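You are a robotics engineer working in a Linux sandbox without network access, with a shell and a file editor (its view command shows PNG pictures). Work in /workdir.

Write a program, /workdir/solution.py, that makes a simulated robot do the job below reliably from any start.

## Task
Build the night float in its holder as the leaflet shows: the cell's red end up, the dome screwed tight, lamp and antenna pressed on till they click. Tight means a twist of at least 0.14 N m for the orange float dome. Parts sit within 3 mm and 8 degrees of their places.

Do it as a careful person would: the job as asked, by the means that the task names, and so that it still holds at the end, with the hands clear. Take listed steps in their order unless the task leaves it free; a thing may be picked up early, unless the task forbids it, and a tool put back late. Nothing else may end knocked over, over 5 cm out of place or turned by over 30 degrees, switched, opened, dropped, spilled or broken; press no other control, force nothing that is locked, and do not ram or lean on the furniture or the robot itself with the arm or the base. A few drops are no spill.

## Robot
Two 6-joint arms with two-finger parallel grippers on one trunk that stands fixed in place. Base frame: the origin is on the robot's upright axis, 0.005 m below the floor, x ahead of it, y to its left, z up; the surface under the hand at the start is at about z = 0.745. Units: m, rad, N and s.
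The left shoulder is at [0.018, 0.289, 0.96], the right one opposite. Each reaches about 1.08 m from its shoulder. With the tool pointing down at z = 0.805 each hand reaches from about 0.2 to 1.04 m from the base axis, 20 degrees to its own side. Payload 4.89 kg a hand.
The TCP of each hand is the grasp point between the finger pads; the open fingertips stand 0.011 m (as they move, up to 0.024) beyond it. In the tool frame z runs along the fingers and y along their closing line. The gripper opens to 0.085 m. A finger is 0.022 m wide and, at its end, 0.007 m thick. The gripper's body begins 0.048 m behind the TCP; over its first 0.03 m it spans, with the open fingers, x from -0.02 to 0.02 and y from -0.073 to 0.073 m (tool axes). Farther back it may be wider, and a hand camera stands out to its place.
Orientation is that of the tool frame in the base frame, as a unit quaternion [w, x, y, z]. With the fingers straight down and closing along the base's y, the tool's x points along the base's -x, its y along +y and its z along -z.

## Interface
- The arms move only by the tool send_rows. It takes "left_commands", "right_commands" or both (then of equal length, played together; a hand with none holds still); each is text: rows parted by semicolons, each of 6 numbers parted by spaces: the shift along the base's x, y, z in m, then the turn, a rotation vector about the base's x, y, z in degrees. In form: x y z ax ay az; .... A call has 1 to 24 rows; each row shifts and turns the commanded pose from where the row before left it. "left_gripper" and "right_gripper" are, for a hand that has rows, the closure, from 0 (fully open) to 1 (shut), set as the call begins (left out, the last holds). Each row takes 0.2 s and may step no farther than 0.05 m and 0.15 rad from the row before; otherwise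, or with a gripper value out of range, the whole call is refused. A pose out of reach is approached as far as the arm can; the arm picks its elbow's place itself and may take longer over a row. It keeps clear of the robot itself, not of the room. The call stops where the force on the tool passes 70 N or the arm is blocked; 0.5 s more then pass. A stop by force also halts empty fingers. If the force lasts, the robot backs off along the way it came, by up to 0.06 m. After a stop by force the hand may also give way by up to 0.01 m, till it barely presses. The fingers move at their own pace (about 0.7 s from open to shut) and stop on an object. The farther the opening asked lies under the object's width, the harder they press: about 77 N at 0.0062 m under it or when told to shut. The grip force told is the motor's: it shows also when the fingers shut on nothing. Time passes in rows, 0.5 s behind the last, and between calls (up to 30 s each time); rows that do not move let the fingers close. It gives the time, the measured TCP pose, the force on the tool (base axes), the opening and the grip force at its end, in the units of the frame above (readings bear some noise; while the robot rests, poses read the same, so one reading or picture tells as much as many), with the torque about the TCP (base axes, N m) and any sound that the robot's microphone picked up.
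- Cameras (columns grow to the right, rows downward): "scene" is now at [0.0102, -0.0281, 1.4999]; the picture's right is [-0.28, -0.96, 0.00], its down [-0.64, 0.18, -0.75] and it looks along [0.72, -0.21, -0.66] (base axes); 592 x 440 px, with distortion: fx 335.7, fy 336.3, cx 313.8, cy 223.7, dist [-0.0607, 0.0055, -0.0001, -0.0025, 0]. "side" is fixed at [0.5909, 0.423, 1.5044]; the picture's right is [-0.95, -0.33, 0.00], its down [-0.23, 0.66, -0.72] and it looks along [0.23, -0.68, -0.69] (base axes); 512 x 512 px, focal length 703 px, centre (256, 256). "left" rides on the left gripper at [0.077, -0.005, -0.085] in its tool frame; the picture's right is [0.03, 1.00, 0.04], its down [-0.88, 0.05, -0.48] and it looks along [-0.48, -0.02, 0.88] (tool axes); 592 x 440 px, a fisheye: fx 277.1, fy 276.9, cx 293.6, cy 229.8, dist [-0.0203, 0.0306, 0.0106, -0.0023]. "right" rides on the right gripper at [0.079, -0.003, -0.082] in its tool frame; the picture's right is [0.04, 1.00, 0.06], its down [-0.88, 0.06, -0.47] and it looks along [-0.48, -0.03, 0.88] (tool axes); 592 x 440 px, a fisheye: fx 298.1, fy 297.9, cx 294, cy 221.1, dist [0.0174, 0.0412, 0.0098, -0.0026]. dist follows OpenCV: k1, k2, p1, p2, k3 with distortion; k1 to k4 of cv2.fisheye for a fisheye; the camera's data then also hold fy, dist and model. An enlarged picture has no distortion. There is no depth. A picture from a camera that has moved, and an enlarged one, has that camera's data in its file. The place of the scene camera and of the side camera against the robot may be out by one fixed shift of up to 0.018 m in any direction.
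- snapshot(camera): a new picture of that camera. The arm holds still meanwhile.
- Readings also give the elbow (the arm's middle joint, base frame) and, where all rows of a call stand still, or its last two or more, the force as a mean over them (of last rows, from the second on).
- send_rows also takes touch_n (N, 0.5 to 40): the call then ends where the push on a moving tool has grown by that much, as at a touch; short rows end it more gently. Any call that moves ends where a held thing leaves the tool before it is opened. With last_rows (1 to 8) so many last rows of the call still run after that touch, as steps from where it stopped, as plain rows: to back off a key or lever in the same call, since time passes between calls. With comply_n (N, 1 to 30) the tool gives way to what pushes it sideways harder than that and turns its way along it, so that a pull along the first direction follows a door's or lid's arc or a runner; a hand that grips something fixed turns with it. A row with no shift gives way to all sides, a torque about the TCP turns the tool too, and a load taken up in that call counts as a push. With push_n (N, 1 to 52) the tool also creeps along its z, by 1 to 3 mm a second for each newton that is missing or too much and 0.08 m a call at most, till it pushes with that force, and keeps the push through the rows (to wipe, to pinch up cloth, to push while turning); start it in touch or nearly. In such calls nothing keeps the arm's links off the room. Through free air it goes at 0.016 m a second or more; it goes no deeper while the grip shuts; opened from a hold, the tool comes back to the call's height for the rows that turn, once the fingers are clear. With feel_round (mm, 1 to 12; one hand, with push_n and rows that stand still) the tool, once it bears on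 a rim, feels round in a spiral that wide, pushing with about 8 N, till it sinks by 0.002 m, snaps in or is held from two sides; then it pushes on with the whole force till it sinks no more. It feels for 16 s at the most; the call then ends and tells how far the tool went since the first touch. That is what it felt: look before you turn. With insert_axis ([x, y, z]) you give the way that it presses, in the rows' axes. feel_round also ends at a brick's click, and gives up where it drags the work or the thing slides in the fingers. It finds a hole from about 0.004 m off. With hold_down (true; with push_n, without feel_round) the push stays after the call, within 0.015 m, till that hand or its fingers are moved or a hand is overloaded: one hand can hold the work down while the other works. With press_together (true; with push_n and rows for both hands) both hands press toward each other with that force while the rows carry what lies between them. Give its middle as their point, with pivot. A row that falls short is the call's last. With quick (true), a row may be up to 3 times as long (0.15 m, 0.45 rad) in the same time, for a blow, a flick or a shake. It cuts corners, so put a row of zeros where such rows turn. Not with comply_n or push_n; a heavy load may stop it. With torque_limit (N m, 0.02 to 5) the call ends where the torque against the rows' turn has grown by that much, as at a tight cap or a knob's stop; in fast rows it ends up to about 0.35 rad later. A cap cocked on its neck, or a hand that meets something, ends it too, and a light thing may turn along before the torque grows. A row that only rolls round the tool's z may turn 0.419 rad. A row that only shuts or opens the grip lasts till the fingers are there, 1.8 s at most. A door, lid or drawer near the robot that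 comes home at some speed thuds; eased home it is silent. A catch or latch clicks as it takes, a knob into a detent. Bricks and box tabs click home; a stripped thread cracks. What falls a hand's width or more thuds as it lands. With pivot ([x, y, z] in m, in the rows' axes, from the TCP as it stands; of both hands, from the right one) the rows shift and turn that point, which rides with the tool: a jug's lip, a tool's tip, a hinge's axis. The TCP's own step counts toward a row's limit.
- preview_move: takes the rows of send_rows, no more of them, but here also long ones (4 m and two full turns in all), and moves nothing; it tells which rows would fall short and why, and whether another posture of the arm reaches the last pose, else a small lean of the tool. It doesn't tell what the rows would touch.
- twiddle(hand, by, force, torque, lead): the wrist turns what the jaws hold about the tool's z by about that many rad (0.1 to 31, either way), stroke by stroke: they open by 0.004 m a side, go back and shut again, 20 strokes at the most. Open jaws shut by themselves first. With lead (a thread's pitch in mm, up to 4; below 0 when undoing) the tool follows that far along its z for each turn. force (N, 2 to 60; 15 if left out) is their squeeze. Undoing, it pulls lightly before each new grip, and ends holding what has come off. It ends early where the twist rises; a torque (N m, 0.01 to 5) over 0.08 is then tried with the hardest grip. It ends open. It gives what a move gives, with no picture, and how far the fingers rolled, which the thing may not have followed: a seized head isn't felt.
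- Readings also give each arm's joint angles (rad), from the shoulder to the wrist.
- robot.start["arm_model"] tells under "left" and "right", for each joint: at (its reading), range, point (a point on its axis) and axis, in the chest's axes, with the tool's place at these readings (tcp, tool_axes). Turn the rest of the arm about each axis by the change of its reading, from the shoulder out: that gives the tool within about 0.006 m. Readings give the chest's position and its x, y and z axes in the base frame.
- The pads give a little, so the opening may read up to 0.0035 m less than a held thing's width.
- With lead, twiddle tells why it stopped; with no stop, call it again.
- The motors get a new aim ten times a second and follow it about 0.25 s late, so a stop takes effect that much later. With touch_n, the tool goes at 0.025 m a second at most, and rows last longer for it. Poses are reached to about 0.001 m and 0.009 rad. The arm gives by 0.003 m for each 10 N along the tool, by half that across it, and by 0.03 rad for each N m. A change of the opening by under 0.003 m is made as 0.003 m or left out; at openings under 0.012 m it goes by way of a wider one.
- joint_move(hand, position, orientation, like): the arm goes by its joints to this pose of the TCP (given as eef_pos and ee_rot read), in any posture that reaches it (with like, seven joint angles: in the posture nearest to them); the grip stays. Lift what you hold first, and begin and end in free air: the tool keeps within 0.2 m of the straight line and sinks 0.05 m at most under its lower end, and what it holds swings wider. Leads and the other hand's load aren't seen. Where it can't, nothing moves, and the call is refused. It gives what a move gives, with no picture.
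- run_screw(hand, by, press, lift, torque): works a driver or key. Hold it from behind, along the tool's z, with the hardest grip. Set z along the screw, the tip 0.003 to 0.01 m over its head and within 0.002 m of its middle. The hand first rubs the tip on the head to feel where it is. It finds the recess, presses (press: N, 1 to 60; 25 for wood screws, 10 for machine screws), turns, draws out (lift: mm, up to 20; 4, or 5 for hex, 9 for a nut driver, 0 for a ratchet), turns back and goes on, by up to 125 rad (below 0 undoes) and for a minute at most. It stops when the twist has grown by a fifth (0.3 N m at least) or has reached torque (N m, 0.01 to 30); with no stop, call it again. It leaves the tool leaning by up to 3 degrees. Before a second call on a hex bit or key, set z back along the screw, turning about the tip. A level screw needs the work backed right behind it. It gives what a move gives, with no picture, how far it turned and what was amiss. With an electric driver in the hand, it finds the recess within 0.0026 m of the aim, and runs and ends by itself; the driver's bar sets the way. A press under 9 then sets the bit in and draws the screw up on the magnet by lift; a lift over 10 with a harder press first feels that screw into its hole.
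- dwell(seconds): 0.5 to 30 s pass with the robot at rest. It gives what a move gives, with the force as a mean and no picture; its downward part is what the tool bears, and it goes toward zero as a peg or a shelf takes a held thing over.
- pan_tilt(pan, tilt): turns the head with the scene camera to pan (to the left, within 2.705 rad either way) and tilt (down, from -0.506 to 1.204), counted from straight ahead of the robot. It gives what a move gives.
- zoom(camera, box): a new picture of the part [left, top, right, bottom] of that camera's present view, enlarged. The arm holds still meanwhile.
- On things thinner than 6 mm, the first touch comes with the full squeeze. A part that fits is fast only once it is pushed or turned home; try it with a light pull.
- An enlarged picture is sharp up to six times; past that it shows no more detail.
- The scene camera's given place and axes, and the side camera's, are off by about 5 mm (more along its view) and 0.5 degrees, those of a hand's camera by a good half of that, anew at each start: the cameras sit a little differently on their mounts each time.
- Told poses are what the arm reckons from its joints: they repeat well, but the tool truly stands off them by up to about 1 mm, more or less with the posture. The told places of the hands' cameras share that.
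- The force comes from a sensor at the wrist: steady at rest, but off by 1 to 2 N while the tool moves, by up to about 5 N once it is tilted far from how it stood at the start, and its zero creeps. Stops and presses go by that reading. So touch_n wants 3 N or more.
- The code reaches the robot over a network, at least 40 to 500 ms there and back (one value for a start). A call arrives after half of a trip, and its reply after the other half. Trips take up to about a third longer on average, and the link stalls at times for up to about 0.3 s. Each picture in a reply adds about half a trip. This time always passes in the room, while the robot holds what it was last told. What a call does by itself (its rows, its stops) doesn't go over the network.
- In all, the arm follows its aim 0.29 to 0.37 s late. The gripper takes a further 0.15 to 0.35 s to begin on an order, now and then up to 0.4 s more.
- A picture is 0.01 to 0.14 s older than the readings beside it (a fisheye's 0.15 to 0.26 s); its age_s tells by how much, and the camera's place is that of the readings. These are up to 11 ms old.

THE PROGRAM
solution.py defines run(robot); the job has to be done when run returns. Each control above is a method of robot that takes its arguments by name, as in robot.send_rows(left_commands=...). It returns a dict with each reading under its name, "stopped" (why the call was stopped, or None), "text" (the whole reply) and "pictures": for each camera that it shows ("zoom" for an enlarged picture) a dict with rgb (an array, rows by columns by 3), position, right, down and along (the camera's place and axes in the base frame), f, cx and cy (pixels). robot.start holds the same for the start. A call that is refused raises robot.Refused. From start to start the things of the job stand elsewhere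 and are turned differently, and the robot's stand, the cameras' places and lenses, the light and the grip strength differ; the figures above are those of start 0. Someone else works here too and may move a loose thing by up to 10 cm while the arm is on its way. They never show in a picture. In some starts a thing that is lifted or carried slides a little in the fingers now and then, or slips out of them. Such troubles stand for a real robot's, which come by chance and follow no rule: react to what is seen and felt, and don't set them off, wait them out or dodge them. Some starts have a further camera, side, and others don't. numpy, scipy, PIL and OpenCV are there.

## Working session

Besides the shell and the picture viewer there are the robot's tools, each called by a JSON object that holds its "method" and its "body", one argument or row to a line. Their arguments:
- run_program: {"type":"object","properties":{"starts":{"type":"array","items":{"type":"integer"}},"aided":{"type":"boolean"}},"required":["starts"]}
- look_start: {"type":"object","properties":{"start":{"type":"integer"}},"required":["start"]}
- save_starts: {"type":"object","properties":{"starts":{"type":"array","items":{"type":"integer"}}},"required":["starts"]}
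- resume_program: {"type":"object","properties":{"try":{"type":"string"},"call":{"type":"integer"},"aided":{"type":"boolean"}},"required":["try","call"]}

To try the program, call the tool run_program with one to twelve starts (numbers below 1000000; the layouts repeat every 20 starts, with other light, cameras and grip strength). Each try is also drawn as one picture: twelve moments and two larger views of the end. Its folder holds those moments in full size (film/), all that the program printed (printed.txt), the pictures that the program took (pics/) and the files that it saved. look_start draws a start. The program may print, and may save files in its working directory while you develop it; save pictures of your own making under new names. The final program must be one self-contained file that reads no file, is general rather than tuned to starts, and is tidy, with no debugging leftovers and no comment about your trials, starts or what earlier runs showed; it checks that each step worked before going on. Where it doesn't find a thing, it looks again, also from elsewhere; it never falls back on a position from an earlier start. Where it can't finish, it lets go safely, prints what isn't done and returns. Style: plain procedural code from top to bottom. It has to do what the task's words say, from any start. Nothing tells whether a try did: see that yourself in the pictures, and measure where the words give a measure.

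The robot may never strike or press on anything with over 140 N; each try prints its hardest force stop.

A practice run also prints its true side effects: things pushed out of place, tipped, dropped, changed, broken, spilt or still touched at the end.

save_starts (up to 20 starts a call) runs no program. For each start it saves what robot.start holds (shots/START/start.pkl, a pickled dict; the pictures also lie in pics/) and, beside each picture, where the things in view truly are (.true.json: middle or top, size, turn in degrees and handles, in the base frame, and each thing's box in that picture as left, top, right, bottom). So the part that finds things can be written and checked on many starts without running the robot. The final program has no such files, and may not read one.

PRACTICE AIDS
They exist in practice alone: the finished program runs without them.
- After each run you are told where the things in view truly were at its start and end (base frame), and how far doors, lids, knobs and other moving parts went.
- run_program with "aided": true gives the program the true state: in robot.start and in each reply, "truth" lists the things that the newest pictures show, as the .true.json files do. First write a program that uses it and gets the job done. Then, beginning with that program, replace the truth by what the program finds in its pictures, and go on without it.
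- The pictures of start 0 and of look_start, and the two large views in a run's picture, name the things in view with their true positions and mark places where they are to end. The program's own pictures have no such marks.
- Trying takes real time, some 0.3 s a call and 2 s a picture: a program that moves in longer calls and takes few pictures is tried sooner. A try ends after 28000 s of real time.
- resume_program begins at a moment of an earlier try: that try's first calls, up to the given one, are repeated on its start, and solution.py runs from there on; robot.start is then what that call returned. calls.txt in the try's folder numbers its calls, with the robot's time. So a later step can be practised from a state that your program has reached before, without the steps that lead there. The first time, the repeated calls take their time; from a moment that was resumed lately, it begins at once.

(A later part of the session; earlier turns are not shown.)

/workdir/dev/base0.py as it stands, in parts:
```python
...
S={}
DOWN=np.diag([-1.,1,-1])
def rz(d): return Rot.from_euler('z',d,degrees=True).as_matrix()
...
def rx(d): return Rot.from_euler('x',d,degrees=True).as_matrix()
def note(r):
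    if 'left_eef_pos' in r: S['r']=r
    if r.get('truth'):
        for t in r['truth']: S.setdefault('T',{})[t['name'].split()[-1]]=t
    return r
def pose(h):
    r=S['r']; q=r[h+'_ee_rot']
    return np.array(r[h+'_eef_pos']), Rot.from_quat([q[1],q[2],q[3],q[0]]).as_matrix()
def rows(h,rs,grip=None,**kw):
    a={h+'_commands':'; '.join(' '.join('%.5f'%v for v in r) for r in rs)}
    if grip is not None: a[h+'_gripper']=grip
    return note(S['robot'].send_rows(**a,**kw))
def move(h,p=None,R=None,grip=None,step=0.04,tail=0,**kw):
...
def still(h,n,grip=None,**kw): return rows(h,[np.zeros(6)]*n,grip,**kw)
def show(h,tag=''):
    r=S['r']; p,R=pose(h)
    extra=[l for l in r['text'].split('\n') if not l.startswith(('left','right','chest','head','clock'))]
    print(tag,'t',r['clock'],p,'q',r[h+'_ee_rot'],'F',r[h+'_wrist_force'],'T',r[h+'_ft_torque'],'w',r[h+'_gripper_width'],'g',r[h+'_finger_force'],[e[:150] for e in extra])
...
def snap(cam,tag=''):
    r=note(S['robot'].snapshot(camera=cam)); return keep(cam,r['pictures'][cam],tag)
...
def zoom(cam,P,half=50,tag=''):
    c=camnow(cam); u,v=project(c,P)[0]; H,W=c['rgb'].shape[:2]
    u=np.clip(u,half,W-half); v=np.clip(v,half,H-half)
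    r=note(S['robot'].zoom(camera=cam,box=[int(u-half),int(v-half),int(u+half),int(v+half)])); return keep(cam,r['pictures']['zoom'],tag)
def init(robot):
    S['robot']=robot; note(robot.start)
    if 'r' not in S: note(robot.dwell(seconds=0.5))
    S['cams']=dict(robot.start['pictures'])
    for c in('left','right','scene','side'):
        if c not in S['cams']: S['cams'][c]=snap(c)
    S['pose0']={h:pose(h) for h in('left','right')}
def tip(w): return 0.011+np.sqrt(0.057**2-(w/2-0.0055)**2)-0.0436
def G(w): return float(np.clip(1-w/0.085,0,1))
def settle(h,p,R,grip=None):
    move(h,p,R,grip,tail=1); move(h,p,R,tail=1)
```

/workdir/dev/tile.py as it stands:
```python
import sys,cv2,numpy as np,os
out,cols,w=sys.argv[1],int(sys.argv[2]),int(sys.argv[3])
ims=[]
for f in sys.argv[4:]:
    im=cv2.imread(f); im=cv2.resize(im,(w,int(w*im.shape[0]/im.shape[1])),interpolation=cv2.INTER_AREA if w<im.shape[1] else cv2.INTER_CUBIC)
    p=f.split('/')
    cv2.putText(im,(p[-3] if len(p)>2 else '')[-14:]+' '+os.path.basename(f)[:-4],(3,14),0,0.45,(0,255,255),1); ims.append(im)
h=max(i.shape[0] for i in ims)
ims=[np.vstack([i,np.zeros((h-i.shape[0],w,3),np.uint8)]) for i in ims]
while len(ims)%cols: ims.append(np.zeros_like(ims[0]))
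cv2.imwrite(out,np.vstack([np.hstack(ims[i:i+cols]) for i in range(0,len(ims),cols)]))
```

{"method": "resume_program", "body": {
  "try": "005_start0",
  "call": 66,
  "aided": true
}}

```text
start 0: the program ran to its end; ended at 169 s after 49 calls; force stops 0; side effects: nf dome is still touched; picture: runs/006_start0/film.png
truly, at the start (base frame, m): brass ballast middle [0.815, 0.02, 0.766], turned -100.0 degrees; blue cell middle [0.828, -0.145, 0.773], turned 79.0 degrees; green lamp insert middle [0.702, -0.41, 0.755], turned -46.0 degrees; orange float dome middle [0.827, -0.199, 0.785], turned 51.0 degrees; lime antenna middle [0.731, -0.327, 0.788], turned -153.0 degrees; black float hull middle [0.77, -0.141, 0.806], turned -95.0 degrees
truly, at the end (base frame, m): green lamp insert middle [0.77, -0.14, 0.858], turned -135.0 degrees; orange float dome middle [0.77, -0.14, 0.87], turned 51.0 degrees; lime antenna middle [0.732, -0.327, 0.789], turned -153.0 degrees; black float hull middle [0.77, -0.141, 0.806], turned -95.0 degrees; night float kit board middle [0.77, -0.141, 0.765], turned -95.0 degrees; night float leaflet middle [1.023, -0.204, 0.868], turned -103.0 degrees
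V [ 0.5919 -0.0083  0.9747]
in t 124.6 [ 0.7707 -0.1411  0.874 ] q [0.001, 0.0, 1.0, 0.004] F [-0.3, -0.6, 1.3] T [0.08, -0.02, 0.0] w 0.0281 g 20.8 ["stopped in row 15 (right hand): the force on the tool changed by as much as was asked; the commanded pose now lies on the row's line, as far along as "]
push10 t 126.6 [ 0.7711 -0.1412  0.8735] q [0.005, 0.0, 1.0, 0.004] F [0.3, -0.4, 11.1] T [0.03, 0.06, -0.01] w 0.0281 g 20.4 []
push20 t 128.3 [ 0.7716 -0.1417  0.8701] q [0.006, 0.0, 1.0, 0.004] F [-1.5, -1.1, 17.9] T [-0.07, 0.01, 0.01] w 0.0281 g 20.9 ['heard: snap']
push30 t 130.0 [ 0.772  -0.1414  0.8701] q [0.005, 0.0, 1.0, 0.001] F [-4.1, -2.3, 28.6] T [-0.2, 0.18, 0.01] w 0.0281 g 20.3 []
push40 t 131.8 [ 0.7722 -0.1413  0.8702] q [0.006, 0.0, 1.0, 0.001] F [-6.6, -3.2, 40.0] T [-0.22, 0.27, 0.0] w 0.0281 g 20.9 []
push50 t 133.5 [ 0.7721 -0.1411  0.8701] q [0.008, 0.0, 1.0, 0.0] F [-6.9, -3.8, 51.1] T [-0.32, 0.33, -0.01] w 0.0281 g 20.4 []
open t 136.3 [ 0.7732 -0.141   0.8704] q [0.007, 0.0, 1.0, 0.0] F [0.4, 0.1, 0.0] T [-0.01, 0.02, 0.0] w 0.0381 g 0.0 ['heard: pop']
{'name': 'green lamp insert', 'centre': [0.77, -0.141, 0.858], 'size': [0.028, 0.028, 0.02], 'yaw': -135.0, 'tilt': 0, 'foot_top_z': [0.848, 0.868]} {'name': 'black float hull', 'centre': [0.77, -0.141, 0.806], 'size': [0.046, 0.046, 0.093], 'yaw': -95.0, 'tilt': 0, 'foot_top_z': [0.76, 0.853]}
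 down t 146.1 [ 0.8273 -0.1991  0.7837] q [0.002, 0.0, 1.0, 0.002] F [0.3, -0.3, 0.1] T [0.06, 0.04, 0.01] w 0.0559 g 0.1 []
gripped t 148.4 [ 0.8274 -0.1992  0.784 ] q [-0.003, 0.0, 1.0, 0.003] F [0.2, -0.1, 0.6] T [0.04, 0.02, -0.02] w 0.0456 g 36.9 []
in t 168.6 [ 0.7701 -0.1405  0.8683] q [0.002, 0.001, 1.0, -0.002] F [0.1, -0.1, 0.6] T [0.07, 0.02, -0.01] w 0.0456 g 36.3 ["stopped in row 18 (right hand): the force on the tool changed by as much as was asked; the commanded pose now lies on the row's line, as far along as "]
{'name': 'orange float dome', 'centre': [0.77, -0.14, 0.87], 'size': [0.046, 0.046, 0.051], 'yaw': 51.0, 'tilt': 1, 'foot_top_z': [0.844, 0.896]} {'name': 'black float hull', 'centre': [0.77, -0.141, 0.806], 'size': [0.046, 0.046, 0.093], 'yaw': -95.0, 'tilt': 1, 'foot_top_z': [0.759, 0.853]}
```

```bash
cd /workdir; python3 dev/tile.py view/t.png 5 380 $(ls runs/006_start0/pics/*zoom.png | tail -16); tail -3 runs/006_start0/calls.txt
```

```text
113 168.6 s send_rows
114 168.7 s zoom
115 168.9 s zoom
```

View /workdir/view/t.png

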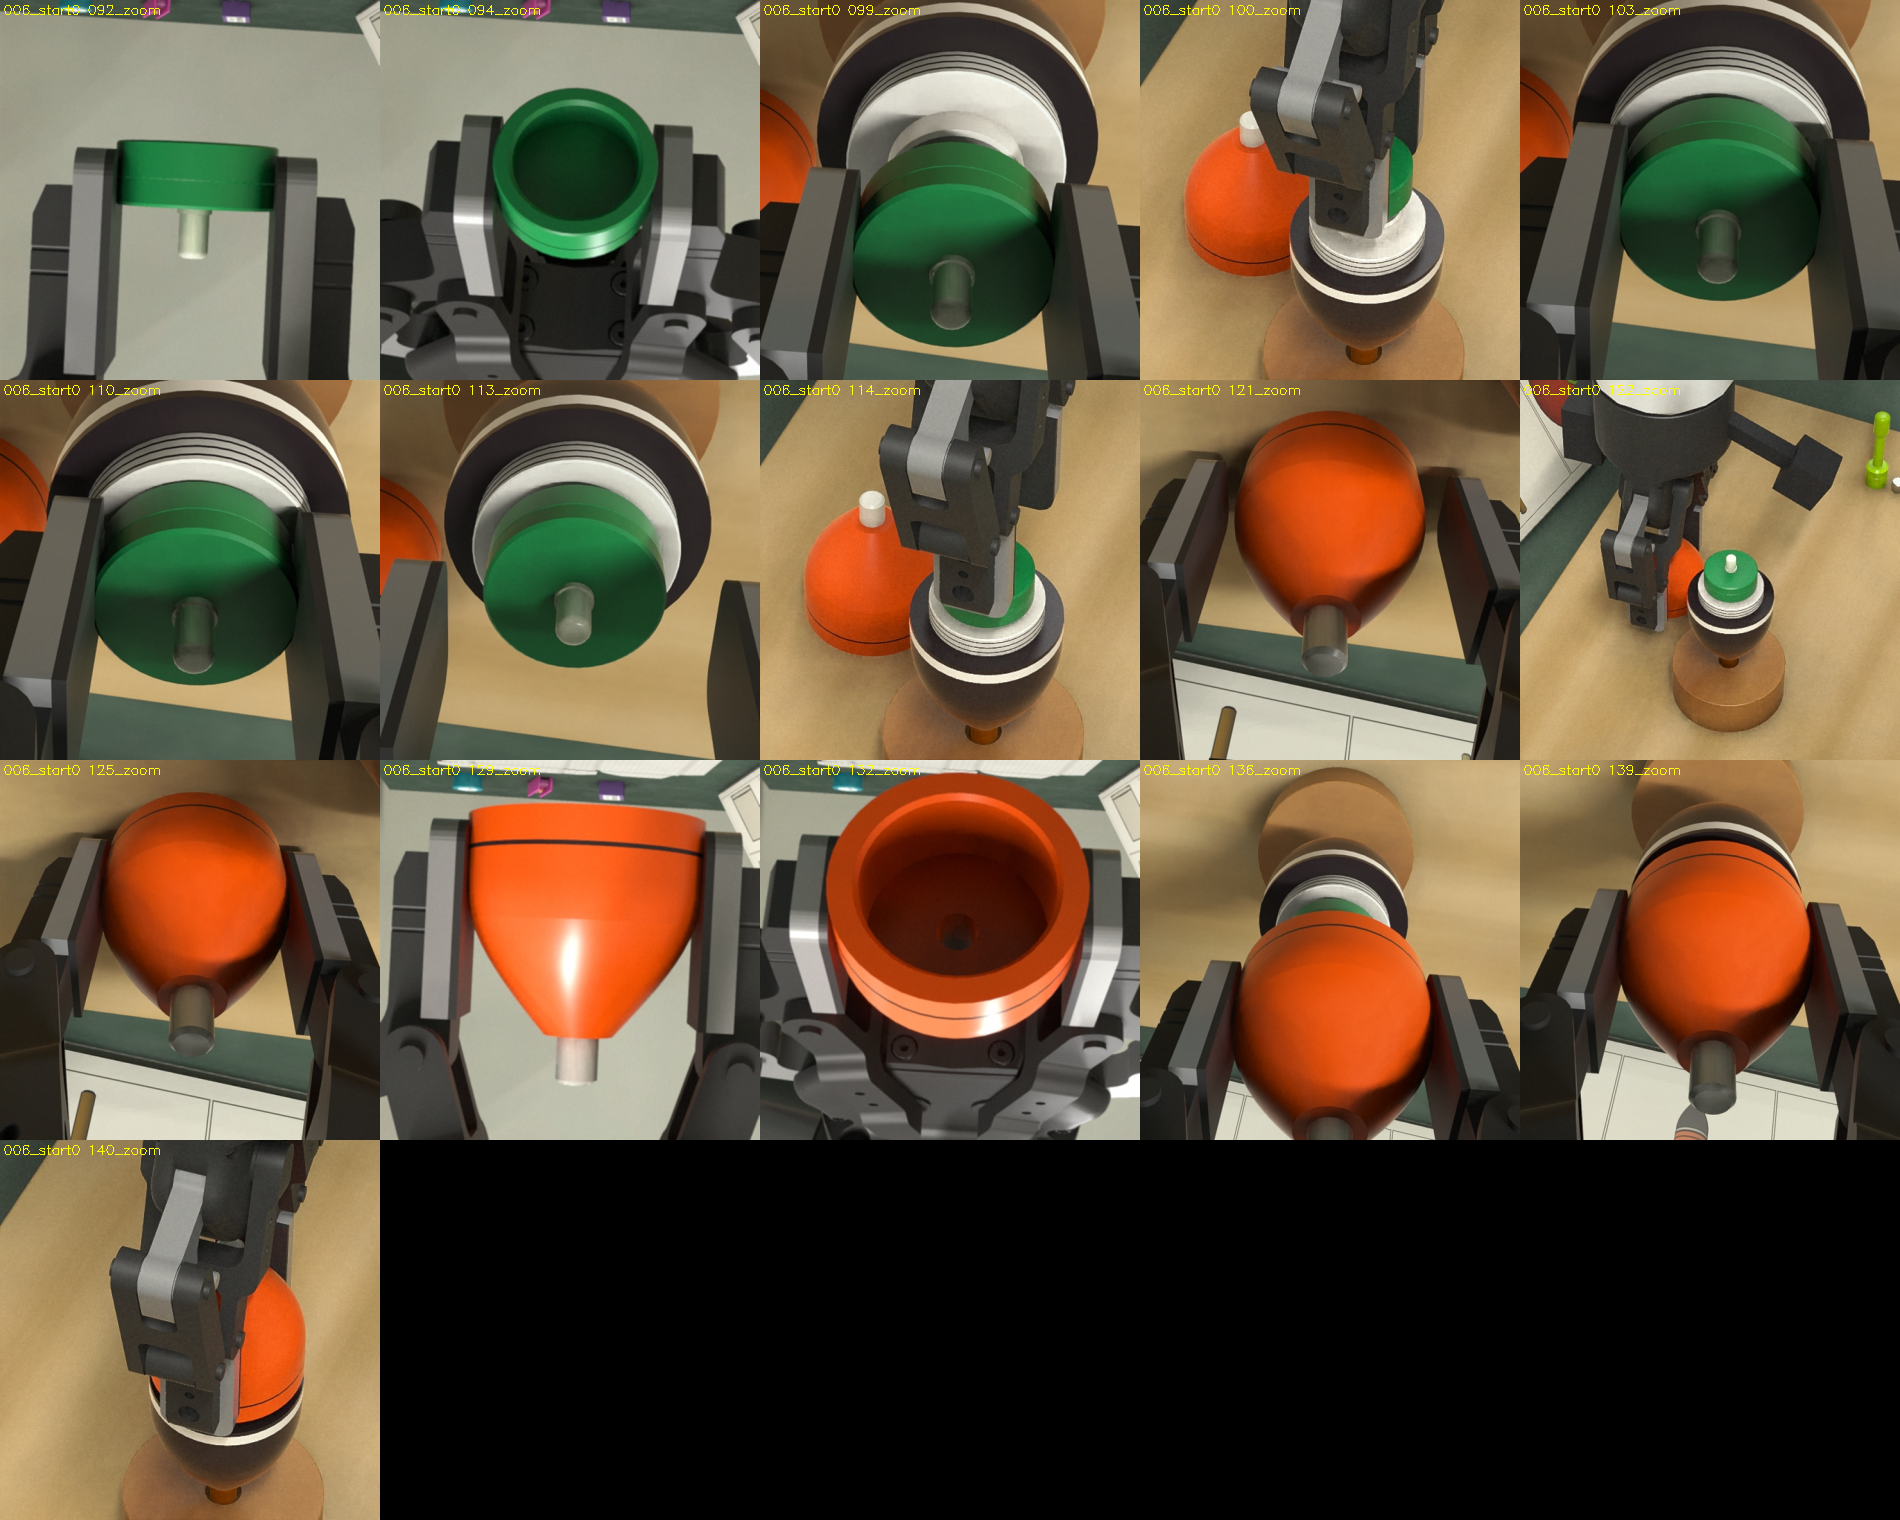

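```bash
cd /workdir; cat >> dev/base0.py <<'E'
def tr(*names):
    note(S['robot'].snapshot(camera='side'))
    print('    ',' | '.join('%s %s yaw %s tilt %s z %s'%(n,S['T'][n]['centre'],S['T'][n]['yaw'],S['T'][n]['tilt'],S['T'][n]['foot_top_z']) for n in names if n in S['T']))
E
cat > dev/e4.py <<'E'
def run(robot):
    init(robot); h='right'
    tr('dome','hull')
    for i in range(4):
        rows(h,[[0,0,0,0,0,-6]]*5,push_n=5,torque_limit=0.3); show(h,'turn'); tr('dome','hull')
    for i in range(2):
        r=note(robot.twiddle(hand=h,by=3,force=20,torque=0.2,lead=2)); print(r['text'][:400]); show(h); tr('dome','hull')
E
cat dev/base0.py dev/e4.py > solution.py
```

```text
(no output)
```

{"method": "resume_program", "body": {
  "try": "006_start0",
  "call": 113,
  "aided": true
}}

```text
start 0: the program ran to its end; ended at 228 s after 17 calls; force stops 0; side effects: the hand isn't clear of nf dome; picture: runs/007_start0/film.png
truly, at the start (base frame, m): brass ballast middle [0.815, 0.02, 0.766], turned -100.0 degrees; blue cell middle [0.828, -0.145, 0.773], turned 79.0 degrees; green lamp insert middle [0.702, -0.41, 0.755], turned -46.0 degrees; orange float dome middle [0.827, -0.199, 0.785], turned 51.0 degrees; lime antenna middle [0.731, -0.327, 0.788], turned -153.0 degrees; black float hull middle [0.77, -0.141, 0.806], turned -95.0 degrees
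truly, at the end (base frame, m): orange float dome middle [0.77, -0.14, 0.869], turned -53.0 degrees; lime antenna middle [0.732, -0.327, 0.789], turned -153.0 degrees; black float hull middle [0.77, -0.14, 0.806], turned -147.0 degrees; night float kit board middle [0.77, -0.141, 0.765], turned -95.0 degrees; night float leaflet middle [1.023, -0.204, 0.868], turned -103.0 degrees
yaw 51.0 tilt 1 z [0.844, 0.896] | hull [0.77, -0.141, 0.806] yaw -95.0 tilt 1 z [0.759, 0.853]
turn t 171.3 [ 0.7708 -0.1406  0.868 ] q [0.003, 0.256, 0.967, -0.001] F [-0.5, -0.3, 5.9] T [0.0, 0.1, -0.01] w 0.0456 g 36.7 []
     dome [0.77, -0.14, 0.869] yaw 21.0 tilt 1 z [0.844, 0.895] | hull [0.77, -0.141, 0.806] yaw -111.0 tilt 1 z [0.759, 0.853]
turn t 173.3 [ 0.7707 -0.1409  0.868 ] q [0.003, 0.498, 0.867, 0.0] F [-0.8, -0.7, 3.6] T [0.08, 0.01, 0.0] w 0.0456 g 36.7 []
     dome [0.771, -0.14, 0.869] yaw -9.0 tilt 0 z [0.844, 0.895] | hull [0.771, -0.14, 0.806] yaw -132.0 tilt 0 z [0.76, 0.853]
turn t 175.2 [ 0.7706 -0.141   0.868 ] q [0.002, 0.705, 0.709, 0.0] F [-0.5, -0.4, 3.3] T [0.05, 0.01, 0.0] w 0.0456 g 36.7 []
     dome [0.771, -0.14, 0.869] yaw -38.0 tilt 0 z [0.844, 0.895] | hull [0.77, -0.14, 0.806] yaw -149.0 tilt 0 z [0.76, 0.853]
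turn t 177.2 [ 0.7703 -0.1409  0.8678] q [0.003, 0.865, 0.501, 0.001] F [0.4, -0.8, 6.1] T [0.02, 0.04, -0.01] w 0.0456 g 37.5 []
     dome [0.77, -0.14, 0.869] yaw -69.0 tilt 0 z [0.844, 0.895] | hull [0.77, -0.14, 0.806] yaw -163.0 tilt 0 z [0.76, 0.853]
clock: 202.8
left_eef_pos: [0.6006, 0.0801, 1.0003]
left_ee_rot: [0.361, 0.607, 0.608, -0.362]
left_wrist_force: [0.5, 2.5, -2.1]
left_mean force: [0.43, 2.25, -2.03]
left_ft_torque: [-0.43, -0.01, -0.06]
left_gripper_width: 0.0852
left_finger_force: 0.0
left_joint angles: [-0.012, 0.319, 0.0, 1.927, 2.22, 0.497, -1.599]
left_elbow: [0.194, 0.4151, 1.3637]
right_eef_pos: [0.7708, -0.1409, 0.8682]

 t 202.8 [ 0.7708 -0.1409  0.8682] q [-0.001, 0.829, 0.559, -0.001] F [0.1, -0.1, 0.4] T [0.04, 0.01, 0.0] w 0.0672 g 0.2 ['fingers rolled: 3.002', 'strokes: 3']
     dome [0.77, -0.141, 0.869] yaw 119.0 tilt 0 z [0.844, 0.895] | hull [0.77, -0.141, 0.806] yaw 25.0 tilt 0 z [0.76, 0.853]
clock: 227.6
left_eef_pos: [0.6006, 0.0801, 1.0004]
left_ee_rot: [0.361, 0.607, 0.608, -0.362]
left_wrist_force: [0.0, 2.2, -2.2]
left_mean force: [0.27, 2.27, -2.08]
left_ft_torque: [-0.42, -0.04, 0.0]
left_gripper_width: 0.0852
left_finger_force: 0.0
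left_joint angles: [-0.012, 0.319, 0.0, 1.927, 2.22, 0.497, -1.599]
left_elbow: [0.194, 0.4151, 1.3637]
right_eef_pos: [0.7706, -0.1408, 0.8684]
ri
 t 227.6 [ 0.7706 -0.1408  0.8684] q [-0.001, 0.787, 0.616, -0.005] F [0.1, -0.7, 0.0] T [0.1, 0.02, 0.0] w 0.0672 g 0.0 ['fingers rolled: 3.002', 'strokes: 3']
     dome [0.77, -0.14, 0.869] yaw -53.0 tilt 0 z [0.844, 0.895] | hull [0.77, -0.14, 0.806] yaw -147.0 tilt 0 z [0.76, 0.853]
```

```bash
cd /workdir; cat > dev/e5.py <<'E'
def run(robot):
    init(robot); h='right'
    H=np.array([0.77,-0.1408,0.853])
    p,R=pose(h)
    still(h,3,G(0.056)); show(h,'open'); move(h,p+[0,0,0.1]); tr('dome','hull')
    RL=rx(-75)@rz(90)@DOWN; d=RL[:,2]; g=np.array([H[0],H[1],0.826])-d*0.008
    move('left',[0.7,0.15,1.0],rz(-90)@DOWN); move('left',None,DOWN); move('left',None,rz(90)@DOWN)
    move('left',g-d*0.08+[0,0,0.08],RL); show('left'); print(S['r']['left_joint angles'])
    settle('left',g-d*0.08,RL); show('left'); zoom('left',H,80)
    move('left',g,RL,step=0.005,touch_n=5); show('left'); print(S['r']['left_joint angles']); settle('left',g,RL)
    still('left',4,G(0.04)); show('left','hold'); zoom('left',H,120); tr('dome','hull'); snap('scene')
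    q=p+[0,0,0.005]
    move(h,None,rz(135)@DOWN); print(S['r']['right_joint angles'])
    move(h,q,rz(135)@DOWN,step=0.005,touch_n=5); show(h,'down'); zoom('scene',H,60); zoom('left',H,120)
    for k in range(12):
        still(h,3,G(0.04)); show(h,'grip')
        r=rows(h,[[0,0,0,0,0,-4]]*22,push_n=4,torque_limit=0.1); show(h,'turn'); tr('dome','hull')
        if r['stopped']: break
        still(h,3,G(0.054)); move(h,[H[0],H[1],pose(h)[0][2]],rz(135)@DOWN)
    zoom('scene',H,60); zoom('left',H,120)
E
cat dev/base0.py dev/e5.py > solution.py
```

```text
(no output)
```

{"method": "resume_program", "body": {
  "try": "006_start0",
  "call": 113,
  "aided": true
}}

```text
start 0: the program ran to its end; ended at 264 s after 50 calls; force stops 0; side effects: nf hull is still touched; nf dome is still touched; picture: runs/008_start0/film.png
truly, at the start (base frame, m): brass ballast middle [0.815, 0.02, 0.766], turned -100.0 degrees; blue cell middle [0.828, -0.145, 0.773], turned 79.0 degrees; green lamp insert middle [0.702, -0.41, 0.755], turned -46.0 degrees; orange float dome middle [0.827, -0.199, 0.785], turned 51.0 degrees; lime antenna middle [0.731, -0.327, 0.788], turned -153.0 degrees; black float hull middle [0.77, -0.141, 0.806], turned -95.0 degrees
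truly, at the end (base frame, m): orange float dome middle [0.77, -0.14, 0.867], turned -1.0 degrees; lime antenna middle [0.732, -0.327, 0.789], turned -153.0 degrees; black float hull middle [0.77, -0.141, 0.806], turned -96.0 degrees; night float kit board middle [0.77, -0.141, 0.765], turned -95.0 degrees; night float leaflet middle [1.023, -0.204, 0.868], turned -103.0 degrees
ld t 195.7 [ 0.7693 -0.1331  0.8283] q [0.432, 0.562, -0.559, 0.431] F [1.0, 2.9, -2.3] T [-0.41, 0.05, -0.16] w 0.0452 g 47.5 []
     dome [0.769, -0.141, 0.87] yaw 51.0 tilt 0 z [0.844, 0.895] | hull [0.77, -0.141, 0.806] yaw -95.0 tilt 0 z [0.76, 0.853]
[0.199, 0.684, 0.0, 1.093, 1.772, 1.573, -2.168]
down t 205.0 [ 0.7703 -0.1408  0.873 ] q [0.002, 0.924, -0.383, -0.001] F [-0.1, -0.2, 0.5] T [0.03, -0.05, 0.0] w 0.0564 g 0.1 []
grip t 207.4 [ 0.7698 -0.1413  0.8733] q [0.0, 0.923, -0.384, -0.002] F [-1.3, -1.4, 0.4] T [-0.09, 0.03, 0.0] w 0.0456 g 49.9 []
turn t 212.5 [ 0.77   -0.1413  0.8727] q [-0.001, -0.397, 0.918, 0.002] F [-0.9, -0.7, 4.1] T [0.03, 0.09, 0.01] w 0.0456 g 49.7 []
     dome [0.769, -0.141, 0.869] yaw -37.0 tilt 1 z [0.843, 0.895] | hull [0.77, -0.141, 0.806] yaw -95.0 tilt 0 z [0.76, 0.853]
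grip t 220.5 [ 0.77   -0.1416  0.8715] q [-0.001, 0.924, -0.383, 0.001] F [-0.7, -1.0, 0.2] T [0.02, 0.03, -0.01] w 0.0456 g 44.7 []
turn t 227.4 [ 0.7699 -0.1415  0.8709] q [0.001, -0.4, 0.917, -0.002] F [-0.5, -1.0, 2.7] T [0.08, -0.03, 0.04] w 0.0456 g 43.5 []
     dome [0.769, -0.141, 0.869] yaw -125.0 tilt 0 z [0.843, 0.894] | hull [0.77, -0.141, 0.806] yaw -95.0 tilt 0 z [0.76, 0.853]
grip t 234.0 [ 0.7699 -0.1404  0.8694] q [0.001, 0.923, -0.384, -0.001] F [-1.4, -2.1, 0.4] T [-0.08, 0.0, -0.02] w 0.0452 g 43.5 []
turn t 239.5 [ 0.7704 -0.1405  0.8688] q [0.002, -0.399, 0.917, 0.001] F [-1.9, -1.4, 3.8] T [-0.03, 0.03, 0.02] w 0.0452 g 44.6 []
     dome [0.77, -0.14, 0.868] yaw 147.0 tilt 0 z [0.842, 0.894] | hull [0.77, -0.141, 0.806] yaw -96.0 tilt 0 z [0.76, 0.853]
grip t 246.5 [ 0.7701 -0.1403  0.8672] q [0.004, 0.924, -0.382, 0.0] F [-1.1, -2.4, 0.9] T [0.0, 0.04, 0.01] w 0.0452 g 43.9 []
turn t 251.6 [ 0.7705 -0.1405  0.8667] q [-0.001, -0.399, 0.917, 0.0] F [-2.0, -2.0, 4.2] T [0.0, -0.01, 0.03] w 0.0452 g 44.6 []
     dome [0.77, -0.14, 0.868] yaw 59.0 tilt 0 z [0.842, 0.893] | hull [0.77, -0.141, 0.806] yaw -96.0 tilt 0 z [0.76, 0.853]
grip t 259.0 [ 0.7698 -0.1404  0.8644] q [0.002, 0.923, -0.384, 0.0] F [-1.2, -2.5, 0.4] T [-0.03, 0.05, 0.0] w 0.0452 g 44.3 []
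turn t 263.4 [ 0.77   -0.1406  0.8641] q [0.001, -0.604, 0.797, -0.001] F [-0.8, -1.0, 0.6] T [0.06, -0.07, -0.04] w 0.0452 g 44.7 ['stopped in row 17 (right hand): the torque grew by the amount asked; the commanded pose is now the measured one']
     dome [0.77, -0.14, 0.867] yaw -1.0 tilt 0 z [0.841, 0.893] | hull [0.77, -0.141, 0.806] yaw -96.0 tilt 0 z [0.76, 0.853]
```

```bash
cd /workdir; d=$(ls -d runs/* | tail -1); cat $d/printed.txt; tail -3 $d/calls.txt; python3 dev/tile.py view/t.png 3 500 $(ls $d/pics/*zoom.png | tail -6)
```

```text
open t 171.2 [ 0.7703 -0.1405  0.8682] q [0.002, 0.001, 1.0, -0.002] F [0.0, -0.7, 0.0] T [0.1, -0.01, -0.01] w 0.0564 g 0.0 []
     dome [0.77, -0.141, 0.87] yaw 51.0 tilt 0 z [0.844, 0.895] | hull [0.77, -0.141, 0.806] yaw -95.0 tilt 0 z [0.76, 0.853]
 t 184.2 [ 0.7699 -0.0561  0.9289] q [-0.428, -0.563, 0.563, -0.428] F [0.7, 2.5, -1.9] T [-0.38, 0.0, -0.09] w 0.0852 g 0.1 []
[0.15, 0.972, 0.0, 1.3, 2.765, 0.307, 2.084]
 t 186.8 [ 0.7699 -0.0555  0.8493] q [0.432, 0.56, -0.56, 0.43] F [1.1, 2.5, -3.1] T [-0.49, 0.02, -0.11] w 0.0852 g 0.0 []
 t 191.2 [ 0.7696 -0.1332  0.8288] q [0.432, 0.561, -0.56, 0.431] F [1.0, 3.3, -2.6] T [-0.45, 0.02, -0.14] w 0.0852 g 0.1 []
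[0.25, 1.264, 0.0, 1.051, 3.065, 0.358, 2.354]
hold t 195.7 [ 0.7693 -0.1331  0.8283] q [0.432, 0.562, -0.559, 0.431] F [1.0, 2.9, -2.3] T [-0.41, 0.05, -0.16] w 0.0452 g 47.5 []
     dome [0.769, -0.141, 0.87] yaw 51.0 tilt 0 z [0.844, 0.895] | hull [0.77, -0.141, 0.806] yaw -95.0 tilt 0 z [0.76, 0.853]
[0.199, 0.684, 0.0, 1.093, 1.772, 1.573, -2.168]
down t 205.0 [ 0.7703 -0.1408  0.873 ] q [0.002, 0.924, -0.383, -0.001] F [-0.1, -0.2, 0.5] T [0.03, -0.05, 0.0] w 0.0564 g 0.1 []
grip t 207.4 [ 0.7698 -0.1413  0.8733] q [0.0, 0.923, -0.384, -0.002] F [-1.3, -1.4, 0.4] T [-0.09, 0.03, 0.0] w 0.0456 g 49.9 []
turn t 212.5 [ 0.77   -0.1413  0.8727] q [-0.001, -0.397, 0.918, 0.002] F [-0.9, -0.7, 4.1] T [0.03, 0.09, 0.01] w 0.0456 g 49.7 []
     dome [0.769, -0.141, 0.869] yaw -37.0 tilt 1 z [0.843, 0.895] | hull [0.77, -0.141, 0.806] yaw -95.0 tilt 0 z [0.76, 0.853]
grip t 220.5 [ 0.77   -0.1416  0.8715] q [-0.001, 0.924, -0.383, 0.001] F [-0.7, -1.0, 0.2] T [0.02, 0.03, -0.01] w 0.0456 g 44.7 []
turn t 227.4 [ 0.7699 -0.1415  0.8709] q [0.001, -0.4, 0.917, -0.002] F [-0.5, -1.0, 2.7] T [0.08, -0.03, 0.04] w 0.0456 g 43.5 []
     dome [0.769, -0.141, 0.869] yaw -125.0 tilt 0 z [0.843, 0.894] | hull [0.77, -0.141, 0.806] yaw -95.0 tilt 0 z [0.76, 0.853]
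grip t 234.0 [ 0.7699 -0.1404  0.8694] q [0.001, 0.923, -0.384, -0.001] F [-1.4, -2.1, 0.4] T [-0.08, 0.0, -0.02] w 0.0452 g 43.5 []
turn t 239.5 [ 0.7704 -0.1405  0.8688] q [0.002, -0.399, 0.917, 0.001] F [-1.9, -1.4, 3.8] T [-0.03, 0.03, 0.02] w 0.0452 g 44.6 []
     dome [0.77, -0.14, 0.868] yaw 147.0 tilt 0 z [0.842, 0.894] | hull [0.77, -0.141, 0.806] yaw -96.0 tilt 0 z [0.76, 0.853]
grip t 246.5 [ 0.7701 -0.1403  0.8672] q [0.004, 0.924, -0.382, 0.0] F [-1.1, -2.4, 0.9] T [0.0, 0.04, 0.01] w 0.0452 g 43.9 []
turn t 251.6 [ 0.7705 -0.1405  0.8667] q [-0.001, -0.399, 0.917, 0.0] F [-2.0, -2.0, 4.2] T [0.0, -0.01, 0.03] w 0.0452 g 44.6 []
     dome [0.77, -0.14, 0.868] yaw 59.0 tilt 0 z [0.842, 0.893] | hull [0.77, -0.141, 0.806] yaw -96.0 tilt 0 z [0.76, 0.853]
grip t 259.0 [ 0.7698 -0.1404  0.8644] q [0.002, 0.923, -0.384, 0.0] F [-1.2, -2.5, 0.4] T [-0.03, 0.05, 0.0] w 0.0452 g 44.3 []
turn t 263.4 [ 0.77   -0.1406  0.8641] q [0.001, -0.604, 0.797, -0.001] F [-0.8, -1.0, 0.6] T [0.06, -0.07, -0.04] w 0.0452 g 44.7 ['stopped in row 17 (right hand): the torque grew by the amount asked; the commanded pose is now the measured one']
     dome [0.77, -0.14, 0.867] yaw -1.0 tilt 0 z [0.841, 0.893] | hull [0.77, -0.141, 0.806] yaw -96.0 tilt 0 z [0.76, 0.853]
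161 263.6 s snapshot
162 263.8 s zoom
163 264.0 s zoom
```

View /workdir/view/t.png

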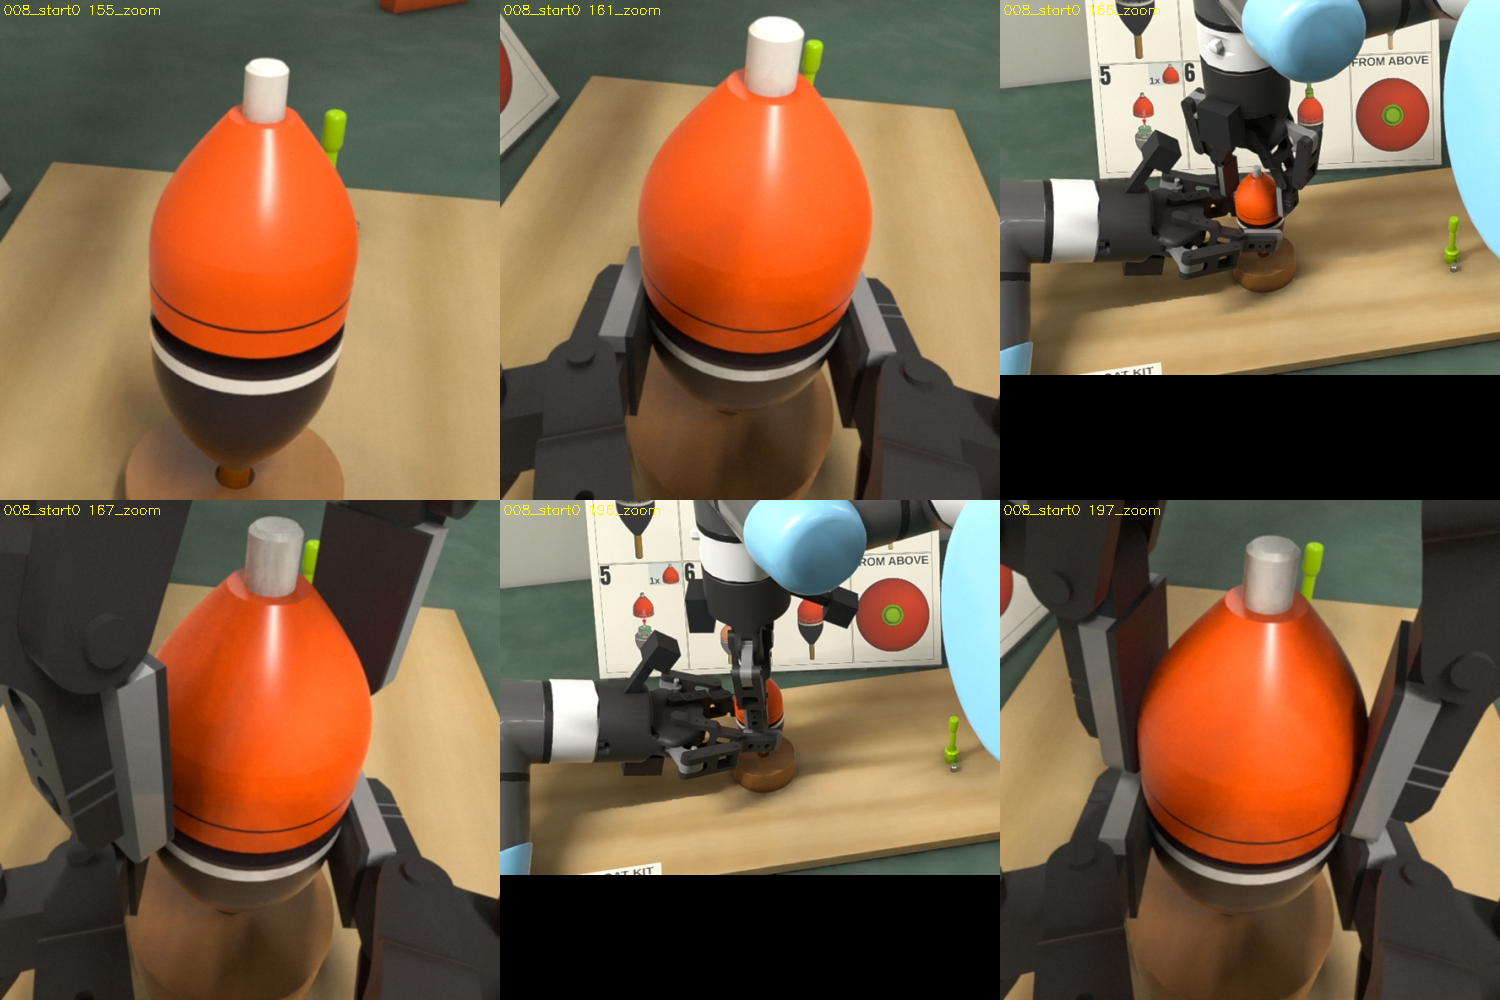

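```bash
cd /workdir; cat > dev/e6.py <<'E'
def run(robot):
    init(robot); h='right'
    H=np.array([0.7697,-0.1412,0.853])
    for k in range(12):
        still(h,3,G(0.054)); move(h,[H[0],H[1],0.871]);  settle(h,[H[0],H[1],0.871],rz(135)@DOWN)
        still(h,3,G(0.04)); show(h,'grip')
        r=rows(h,[[0,0,0,0,0,-4]]*22,push_n=4,torque_limit=0.08); show(h,'turn'); tr('dome','hull')
        if r['stopped']: break
    zoom('left',H,120)
    still(h,3,G(0.054)); move(h,[H[0],H[1],0.871]);  settle(h,[H[0],H[1],0.871],rz(135)@DOWN)
    still(h,3,G(0.038)); show(h,'grip')
    for k in range(16):
        r=rows(h,[[0,0,0,0,0,-1]]*2+[[0]*6]); print(r['right_ft_torque'],r['left_ft_torque'],r.get('heard'),end=''); tr('dome','hull')
E
cat dev/base0.py dev/e6.py > solution.py
```

```text
(no output)
```

{"method": "resume_program", "body": {
  "try": "008_start0",
  "call": 161,
  "aided": true
}}

```text
start 0: the program ran to its end; ended at 368 s after 76 calls; force stops 0; side effects: nf hull is still touched; nf dome is still touched; picture: runs/009_start0/film.png
truly, at the start (base frame, m): brass ballast middle [0.815, 0.02, 0.766], turned -100.0 degrees; blue cell middle [0.828, -0.145, 0.773], turned 79.0 degrees; green lamp insert middle [0.702, -0.41, 0.755], turned -46.0 degrees; orange float dome middle [0.827, -0.199, 0.785], turned 51.0 degrees; lime antenna middle [0.731, -0.327, 0.788], turned -153.0 degrees; black float hull middle [0.77, -0.141, 0.806], turned -95.0 degrees
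truly, at the end (base frame, m): orange float dome middle [0.769, -0.141, 0.865], turned -46.0 degrees; lime antenna middle [0.731, -0.327, 0.789], turned -153.0 degrees; black float hull middle [0.77, -0.141, 0.806], turned -102.0 degrees; night float kit board middle [0.77, -0.141, 0.765], turned -95.0 degrees; night float leaflet middle [1.023, -0.204, 0.868], turned -103.0 degrees
.891] | hull [0.77, -0.141, 0.806] yaw -96.0 tilt 0 z [0.76, 0.853]
[0.02, -0.07, 0.14] [-0.48, -0.01, -0.19] None     dome [0.77, -0.141, 0.865] yaw -26.0 tilt 0 z [0.839, 0.891] | hull [0.77, -0.141, 0.806] yaw -96.0 tilt 0 z [0.76, 0.853]
[0.05, -0.02, 0.15] [-0.43, -0.03, -0.2] None     dome [0.77, -0.141, 0.865] yaw -28.0 tilt 0 z [0.839, 0.891] | hull [0.77, -0.141, 0.806] yaw -97.0 tilt 0 z [0.76, 0.853]
[0.1, -0.1, 0.15] [-0.36, -0.06, -0.21] None     dome [0.77, -0.141, 0.865] yaw -30.0 tilt 0 z [0.839, 0.891] | hull [0.77, -0.141, 0.806] yaw -97.0 tilt 0 z [0.76, 0.853]
[0.03, 0.03, 0.19] [-0.48, -0.02, -0.21] None     dome [0.77, -0.141, 0.865] yaw -32.0 tilt 0 z [0.839, 0.891] | hull [0.77, -0.141, 0.806] yaw -97.0 tilt 0 z [0.76, 0.853]
[0.12, -0.03, 0.17] [-0.43, -0.02, -0.26] None     dome [0.77, -0.141, 0.865] yaw -34.0 tilt 0 z [0.839, 0.891] | hull [0.77, -0.141, 0.806] yaw -97.0 tilt 0 z [0.76, 0.853]
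[0.01, -0.03, 0.2] [-0.45, -0.01, -0.26] None     dome [0.77, -0.141, 0.865] yaw -36.0 tilt 0 z [0.839, 0.891] | hull [0.77, -0.141, 0.806] yaw -97.0 tilt 0 z [0.76, 0.853]
[0.06, -0.01, 0.19] [-0.42, -0.03, -0.25] None     dome [0.77, -0.141, 0.865] yaw -38.0 tilt 0 z [0.839, 0.891] | hull [0.77, -0.141, 0.806] yaw -97.0 tilt 0 z [0.76, 0.853]
[0.18, -0.03, 0.2] [-0.34, -0.06, -0.27] None     dome [0.77, -0.141, 0.865] yaw -40.0 tilt 0 z [0.839, 0.891] | hull [0.77, -0.141, 0.806] yaw -97.0 tilt 0 z [0.76, 0.853]
[0.0, 0.09, 0.49] [-0.54, -0.02, -0.57] None     dome [0.77, -0.141, 0.865] yaw -41.0 tilt 0 z [0.839, 0.891] | hull [0.77, -0.141, 0.806] yaw -97.0 tilt 0 z [0.76, 0.853]
[0.02, -0.04, 0.57] [-0.49, -0.03, -0.58] None     dome [0.77, -0.141, 0.865] yaw -43.0 tilt 0 z [0.839, 0.891] | hull [0.77, -0.141, 0.806] yaw -99.0 tilt 0 z [0.76, 0.853]
[0.12, 0.04, 0.67] [-0.49, -0.02, -0.72] None     dome [0.77, -0.141, 0.865] yaw -45.0 tilt 0 z [0.839, 0.891] | hull [0.77, -0.141, 0.806] yaw -101.0 tilt 0 z [0.76, 0.853]
[0.06, -0.03, 0.85] [-0.47, -0.04, -0.87] None     dome [0.769, -0.141, 0.865] yaw -47.0 tilt 0 z [0.839, 0.891] | hull [0.77, -0.141, 0.806] yaw -102.0 tilt 0 z [0.76, 0.853]
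[0.05, -0.13, 0.72] [-0.42, 0.0, -0.77] None     dome [0.769, -0.141, 0.865] yaw -46.0 tilt 0 z [0.839, 0.891] | hull [0.77, -0.141, 0.806] yaw -102.0 tilt 0 z [0.76, 0.853]
[0.04, -0.02, 0.51] [-0.55, -0.06, -0.54] None     dome [0.769, -0.141, 0.865] yaw -46.0 tilt 0 z [0.839, 0.891] | hull [0.77, -0.141, 0.806] yaw -102.0 tilt 0 z [0.76, 0.853]
```

```bash
cd /workdir; d=$(ls -d runs/* | tail -1); cat $d/printed.txt | head -22; grep -n zoom $d/calls.txt | tail -2
```

```text
grip t 272.9 [ 0.7699 -0.1414  0.8717] q [-0.001, 0.924, -0.384, 0.0] F [0.7, -0.2, 0.1] T [0.09, 0.0, 0.02] w 0.0461 g 44.6 []
turn t 278.1 [ 0.7702 -0.141   0.8714] q [0.001, -0.397, 0.918, 0.0] F [-0.8, -0.9, 3.9] T [0.02, -0.16, 0.01] w 0.0461 g 44.5 []
     dome [0.77, -0.14, 0.867] yaw -90.0 tilt 0 z [0.841, 0.892] | hull [0.77, -0.141, 0.806] yaw -96.0 tilt 0 z [0.76, 0.853]
grip t 287.7 [ 0.7696 -0.1409  0.8715] q [0.001, 0.924, -0.382, 0.0] F [2.4, -0.8, 2.4] T [0.04, -0.08, 0.01] w 0.0461 g 46.0 []
turn t 293.6 [ 0.7695 -0.141   0.8708] q [0.003, -0.4, 0.917, -0.001] F [1.1, -1.5, 4.3] T [0.02, -0.11, 0.02] w 0.0461 g 46.7 []
     dome [0.77, -0.14, 0.866] yaw -178.0 tilt 0 z [0.84, 0.892] | hull [0.77, -0.14, 0.806] yaw -96.0 tilt 0 z [0.76, 0.853]
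grip t 303.1 [ 0.7696 -0.1412  0.8709] q [-0.001, 0.924, -0.382, 0.001] F [0.3, 0.3, 0.5] T [0.07, -0.07, 0.0] w 0.0461 g 46.7 []
turn t 309.0 [ 0.7696 -0.1414  0.8704] q [0.004, -0.397, 0.918, -0.001] F [-0.2, 1.3, 3.1] T [0.1, -0.02, 0.02] w 0.0461 g 46.4 []
     dome [0.77, -0.141, 0.866] yaw 94.0 tilt 0 z [0.84, 0.891] | hull [0.77, -0.141, 0.806] yaw -96.0 tilt 0 z [0.76, 0.853]
grip t 318.0 [ 0.77   -0.1413  0.8708] q [-0.001, 0.923, -0.384, 0.001] F [0.4, -0.5, -0.1] T [0.09, 0.0, 0.02] w 0.0456 g 46.4 []
turn t 323.1 [ 0.77   -0.1412  0.8703] q [0.001, -0.397, 0.918, -0.001] F [-1.4, -0.4, 4.9] T [-0.01, 0.01, 0.03] w 0.0456 g 47.1 []
     dome [0.77, -0.14, 0.865] yaw 6.0 tilt 0 z [0.839, 0.891] | hull [0.77, -0.141, 0.806] yaw -96.0 tilt 0 z [0.76, 0.853]
grip t 332.5 [ 0.7701 -0.141   0.8711] q [-0.002, 0.924, -0.383, 0.001] F [0.2, 0.7, 0.2] T [0.2, -0.14, -0.01] w 0.0456 g 48.4 []
turn t 334.8 [ 0.7702 -0.1412  0.8709] q [-0.004, 0.811, -0.586, 0.003] F [-0.2, 0.2, 0.7] T [0.03, -0.01, -0.06] w 0.0456 g 48.3 ['stopped in row 8 (right hand): the torque grew by the amount asked; the commanded pose is now the measured one']
     dome [0.77, -0.141, 0.865] yaw -21.0 tilt 0 z [0.839, 0.891] | hull [0.77, -0.141, 0.806] yaw -96.0 tilt 0 z [0.76, 0.853]
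grip t 343.2 [ 0.7697 -0.1409  0.8713] q [-0.001, 0.923, -0.384, 0.003] F [0.6, -0.2, -0.2] T [0.05, 0.0, 0.01] w 0.0461 g 75.0 []
[0.03, -0.02, 0.09] [-0.46, -0.02, -0.18] None     dome [0.77, -0.141, 0.865] yaw -22.0 tilt 0 z [0.839, 0.891] | hull [0.77, -0.141, 0.806] yaw -96.0 tilt 0 z [0.76, 0.853]
[0.02, -0.03, 0.11] [-0.45, -0.02, -0.22] None     dome [0.77, -0.141, 0.865] yaw -24.0 tilt 0 z [0.839, 0.891] | hull [0.77, -0.141, 0.806] yaw -96.0 tilt 0 z [0.76, 0.853]
[0.02, -0.07, 0.14] [-0.48, -0.01, -0.19] None     dome [0.77, -0.141, 0.865] yaw -26.0 tilt 0 z [0.839, 0.891] | hull [0.77, -0.141, 0.806] yaw -96.0 tilt 0 z [0.76, 0.853]
[0.05, -0.02, 0.15] [-0.43, -0.03, -0.2] None     dome [0.77, -0.141, 0.865] yaw -28.0 tilt 0 z [0.839, 0.891] | hull [0.77, -0.141, 0.806] yaw -97.0 tilt 0 z [0.76, 0.853]
[0.1, -0.1, 0.15] [-0.36, -0.06, -0.21] None     dome [0.77, -0.141, 0.865] yaw -30.0 tilt 0 z [0.839, 0.891] | hull [0.77, -0.141, 0.806] yaw -97.0 tilt 0 z [0.76, 0.853]
[0.03, 0.03, 0.19] [-0.48, -0.02, -0.21] None     dome [0.77, -0.141, 0.865] yaw -32.0 tilt 0 z [0.839, 0.891] | hull [0.77, -0.141, 0.806] yaw -97.0 tilt 0 z [0.76, 0.853]
138:138 205.4 s zoom
200:200 335.2 s zoom
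```

```bash
cd /workdir; cat > dev/e7.py <<'E'
def run(robot):
    init(robot); h='right'
    H=np.array([0.7697,-0.1412,0.853])
    r=rows(h,[[0,0,0,0,0,-1.5]]*22,torque_limit=0.3); show(h,'turn'); tr('dome','hull')
    for k in range(6):
        r=rows(h,[[0,0,0,0,0,-0.5]]+[[0]*6]); print(r['right_ft_torque'],r['left_ft_torque'],r.get('heard'),end=''); tr('dome','hull')
        if r['right_ft_torque'][2]>0.3: break
    still(h,3,G(0.056)); move(h,[H[0],H[1],0.97]); move(h,None,DOWN)
    still('left',4,0); p,R=pose('left'); move('left',p-R[:,2]*0.09); tr('dome','hull','insert','cell','ballast')
    t=S['T']['antenna']; w=0.0137; low=0.004
    p=np.array(t['centre']); p[2]=0.76+low+tip(w); R=DOWN
    move(h,[p[0],p[1],0.97],R,G(w+0.012)); settle(h,p+[0,0,0.06],R); move(h,p,R,step=0.004,touch_n=5); show(h,' down')
    zoom(h,t['centre'],100)
    still(h,3,G(w-0.003)); show(h,'gripped');still(h,3,1); show(h,'gripped'); zoom(h,t['centre'],100)
    move(h,[p[0],p[1],0.97],R)
    q=np.array([H[0],H[1],0.891+low+tip(w)])
    move(h,q+[0,0,0.05],DOWN); zoom('left',q+[0,0,0.05],80)
    move(h,q+[0,0,0.05],rx(60)@DOWN); zoom('left',q+[0,0,0.05],80);move(h,q+[0,0,0.05],DOWN)
    settle(h,q+[0,0,0.004],DOWN); zoom(h,q-[0,0,0.02],80); zoom('left',q-[0,0,0.03],80)
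    move(h,q+[0,0,-0.012],DOWN,step=0.001,touch_n=4); show(h,'in'); tr('antenna','dome')
    for k in range(20):
        r=rows(h,[[0,0,-0.001,0,0,0],[0]*6]); show(h,'p'); tr('antenna','dome')
        if r['right_wrist_force'][2]>45: break
    zoom(h,q-[0,0,0.02],80)
    while S['r']['right_wrist_force'][2]>6:
        rows(h,[[0,0,0.002,0,0,0],[0]*6]); show(h,'u')
    still(h,3,G(w+0.01)); show(h,'open')
    move(h,q+[0,0,0.09],DOWN,tail=1); zoom('left',q-[0,0,0.03],120); tr('antenna','dome','hull')
E
cat dev/base0.py dev/e7.py > solution.py
```

```text
(no output)
```

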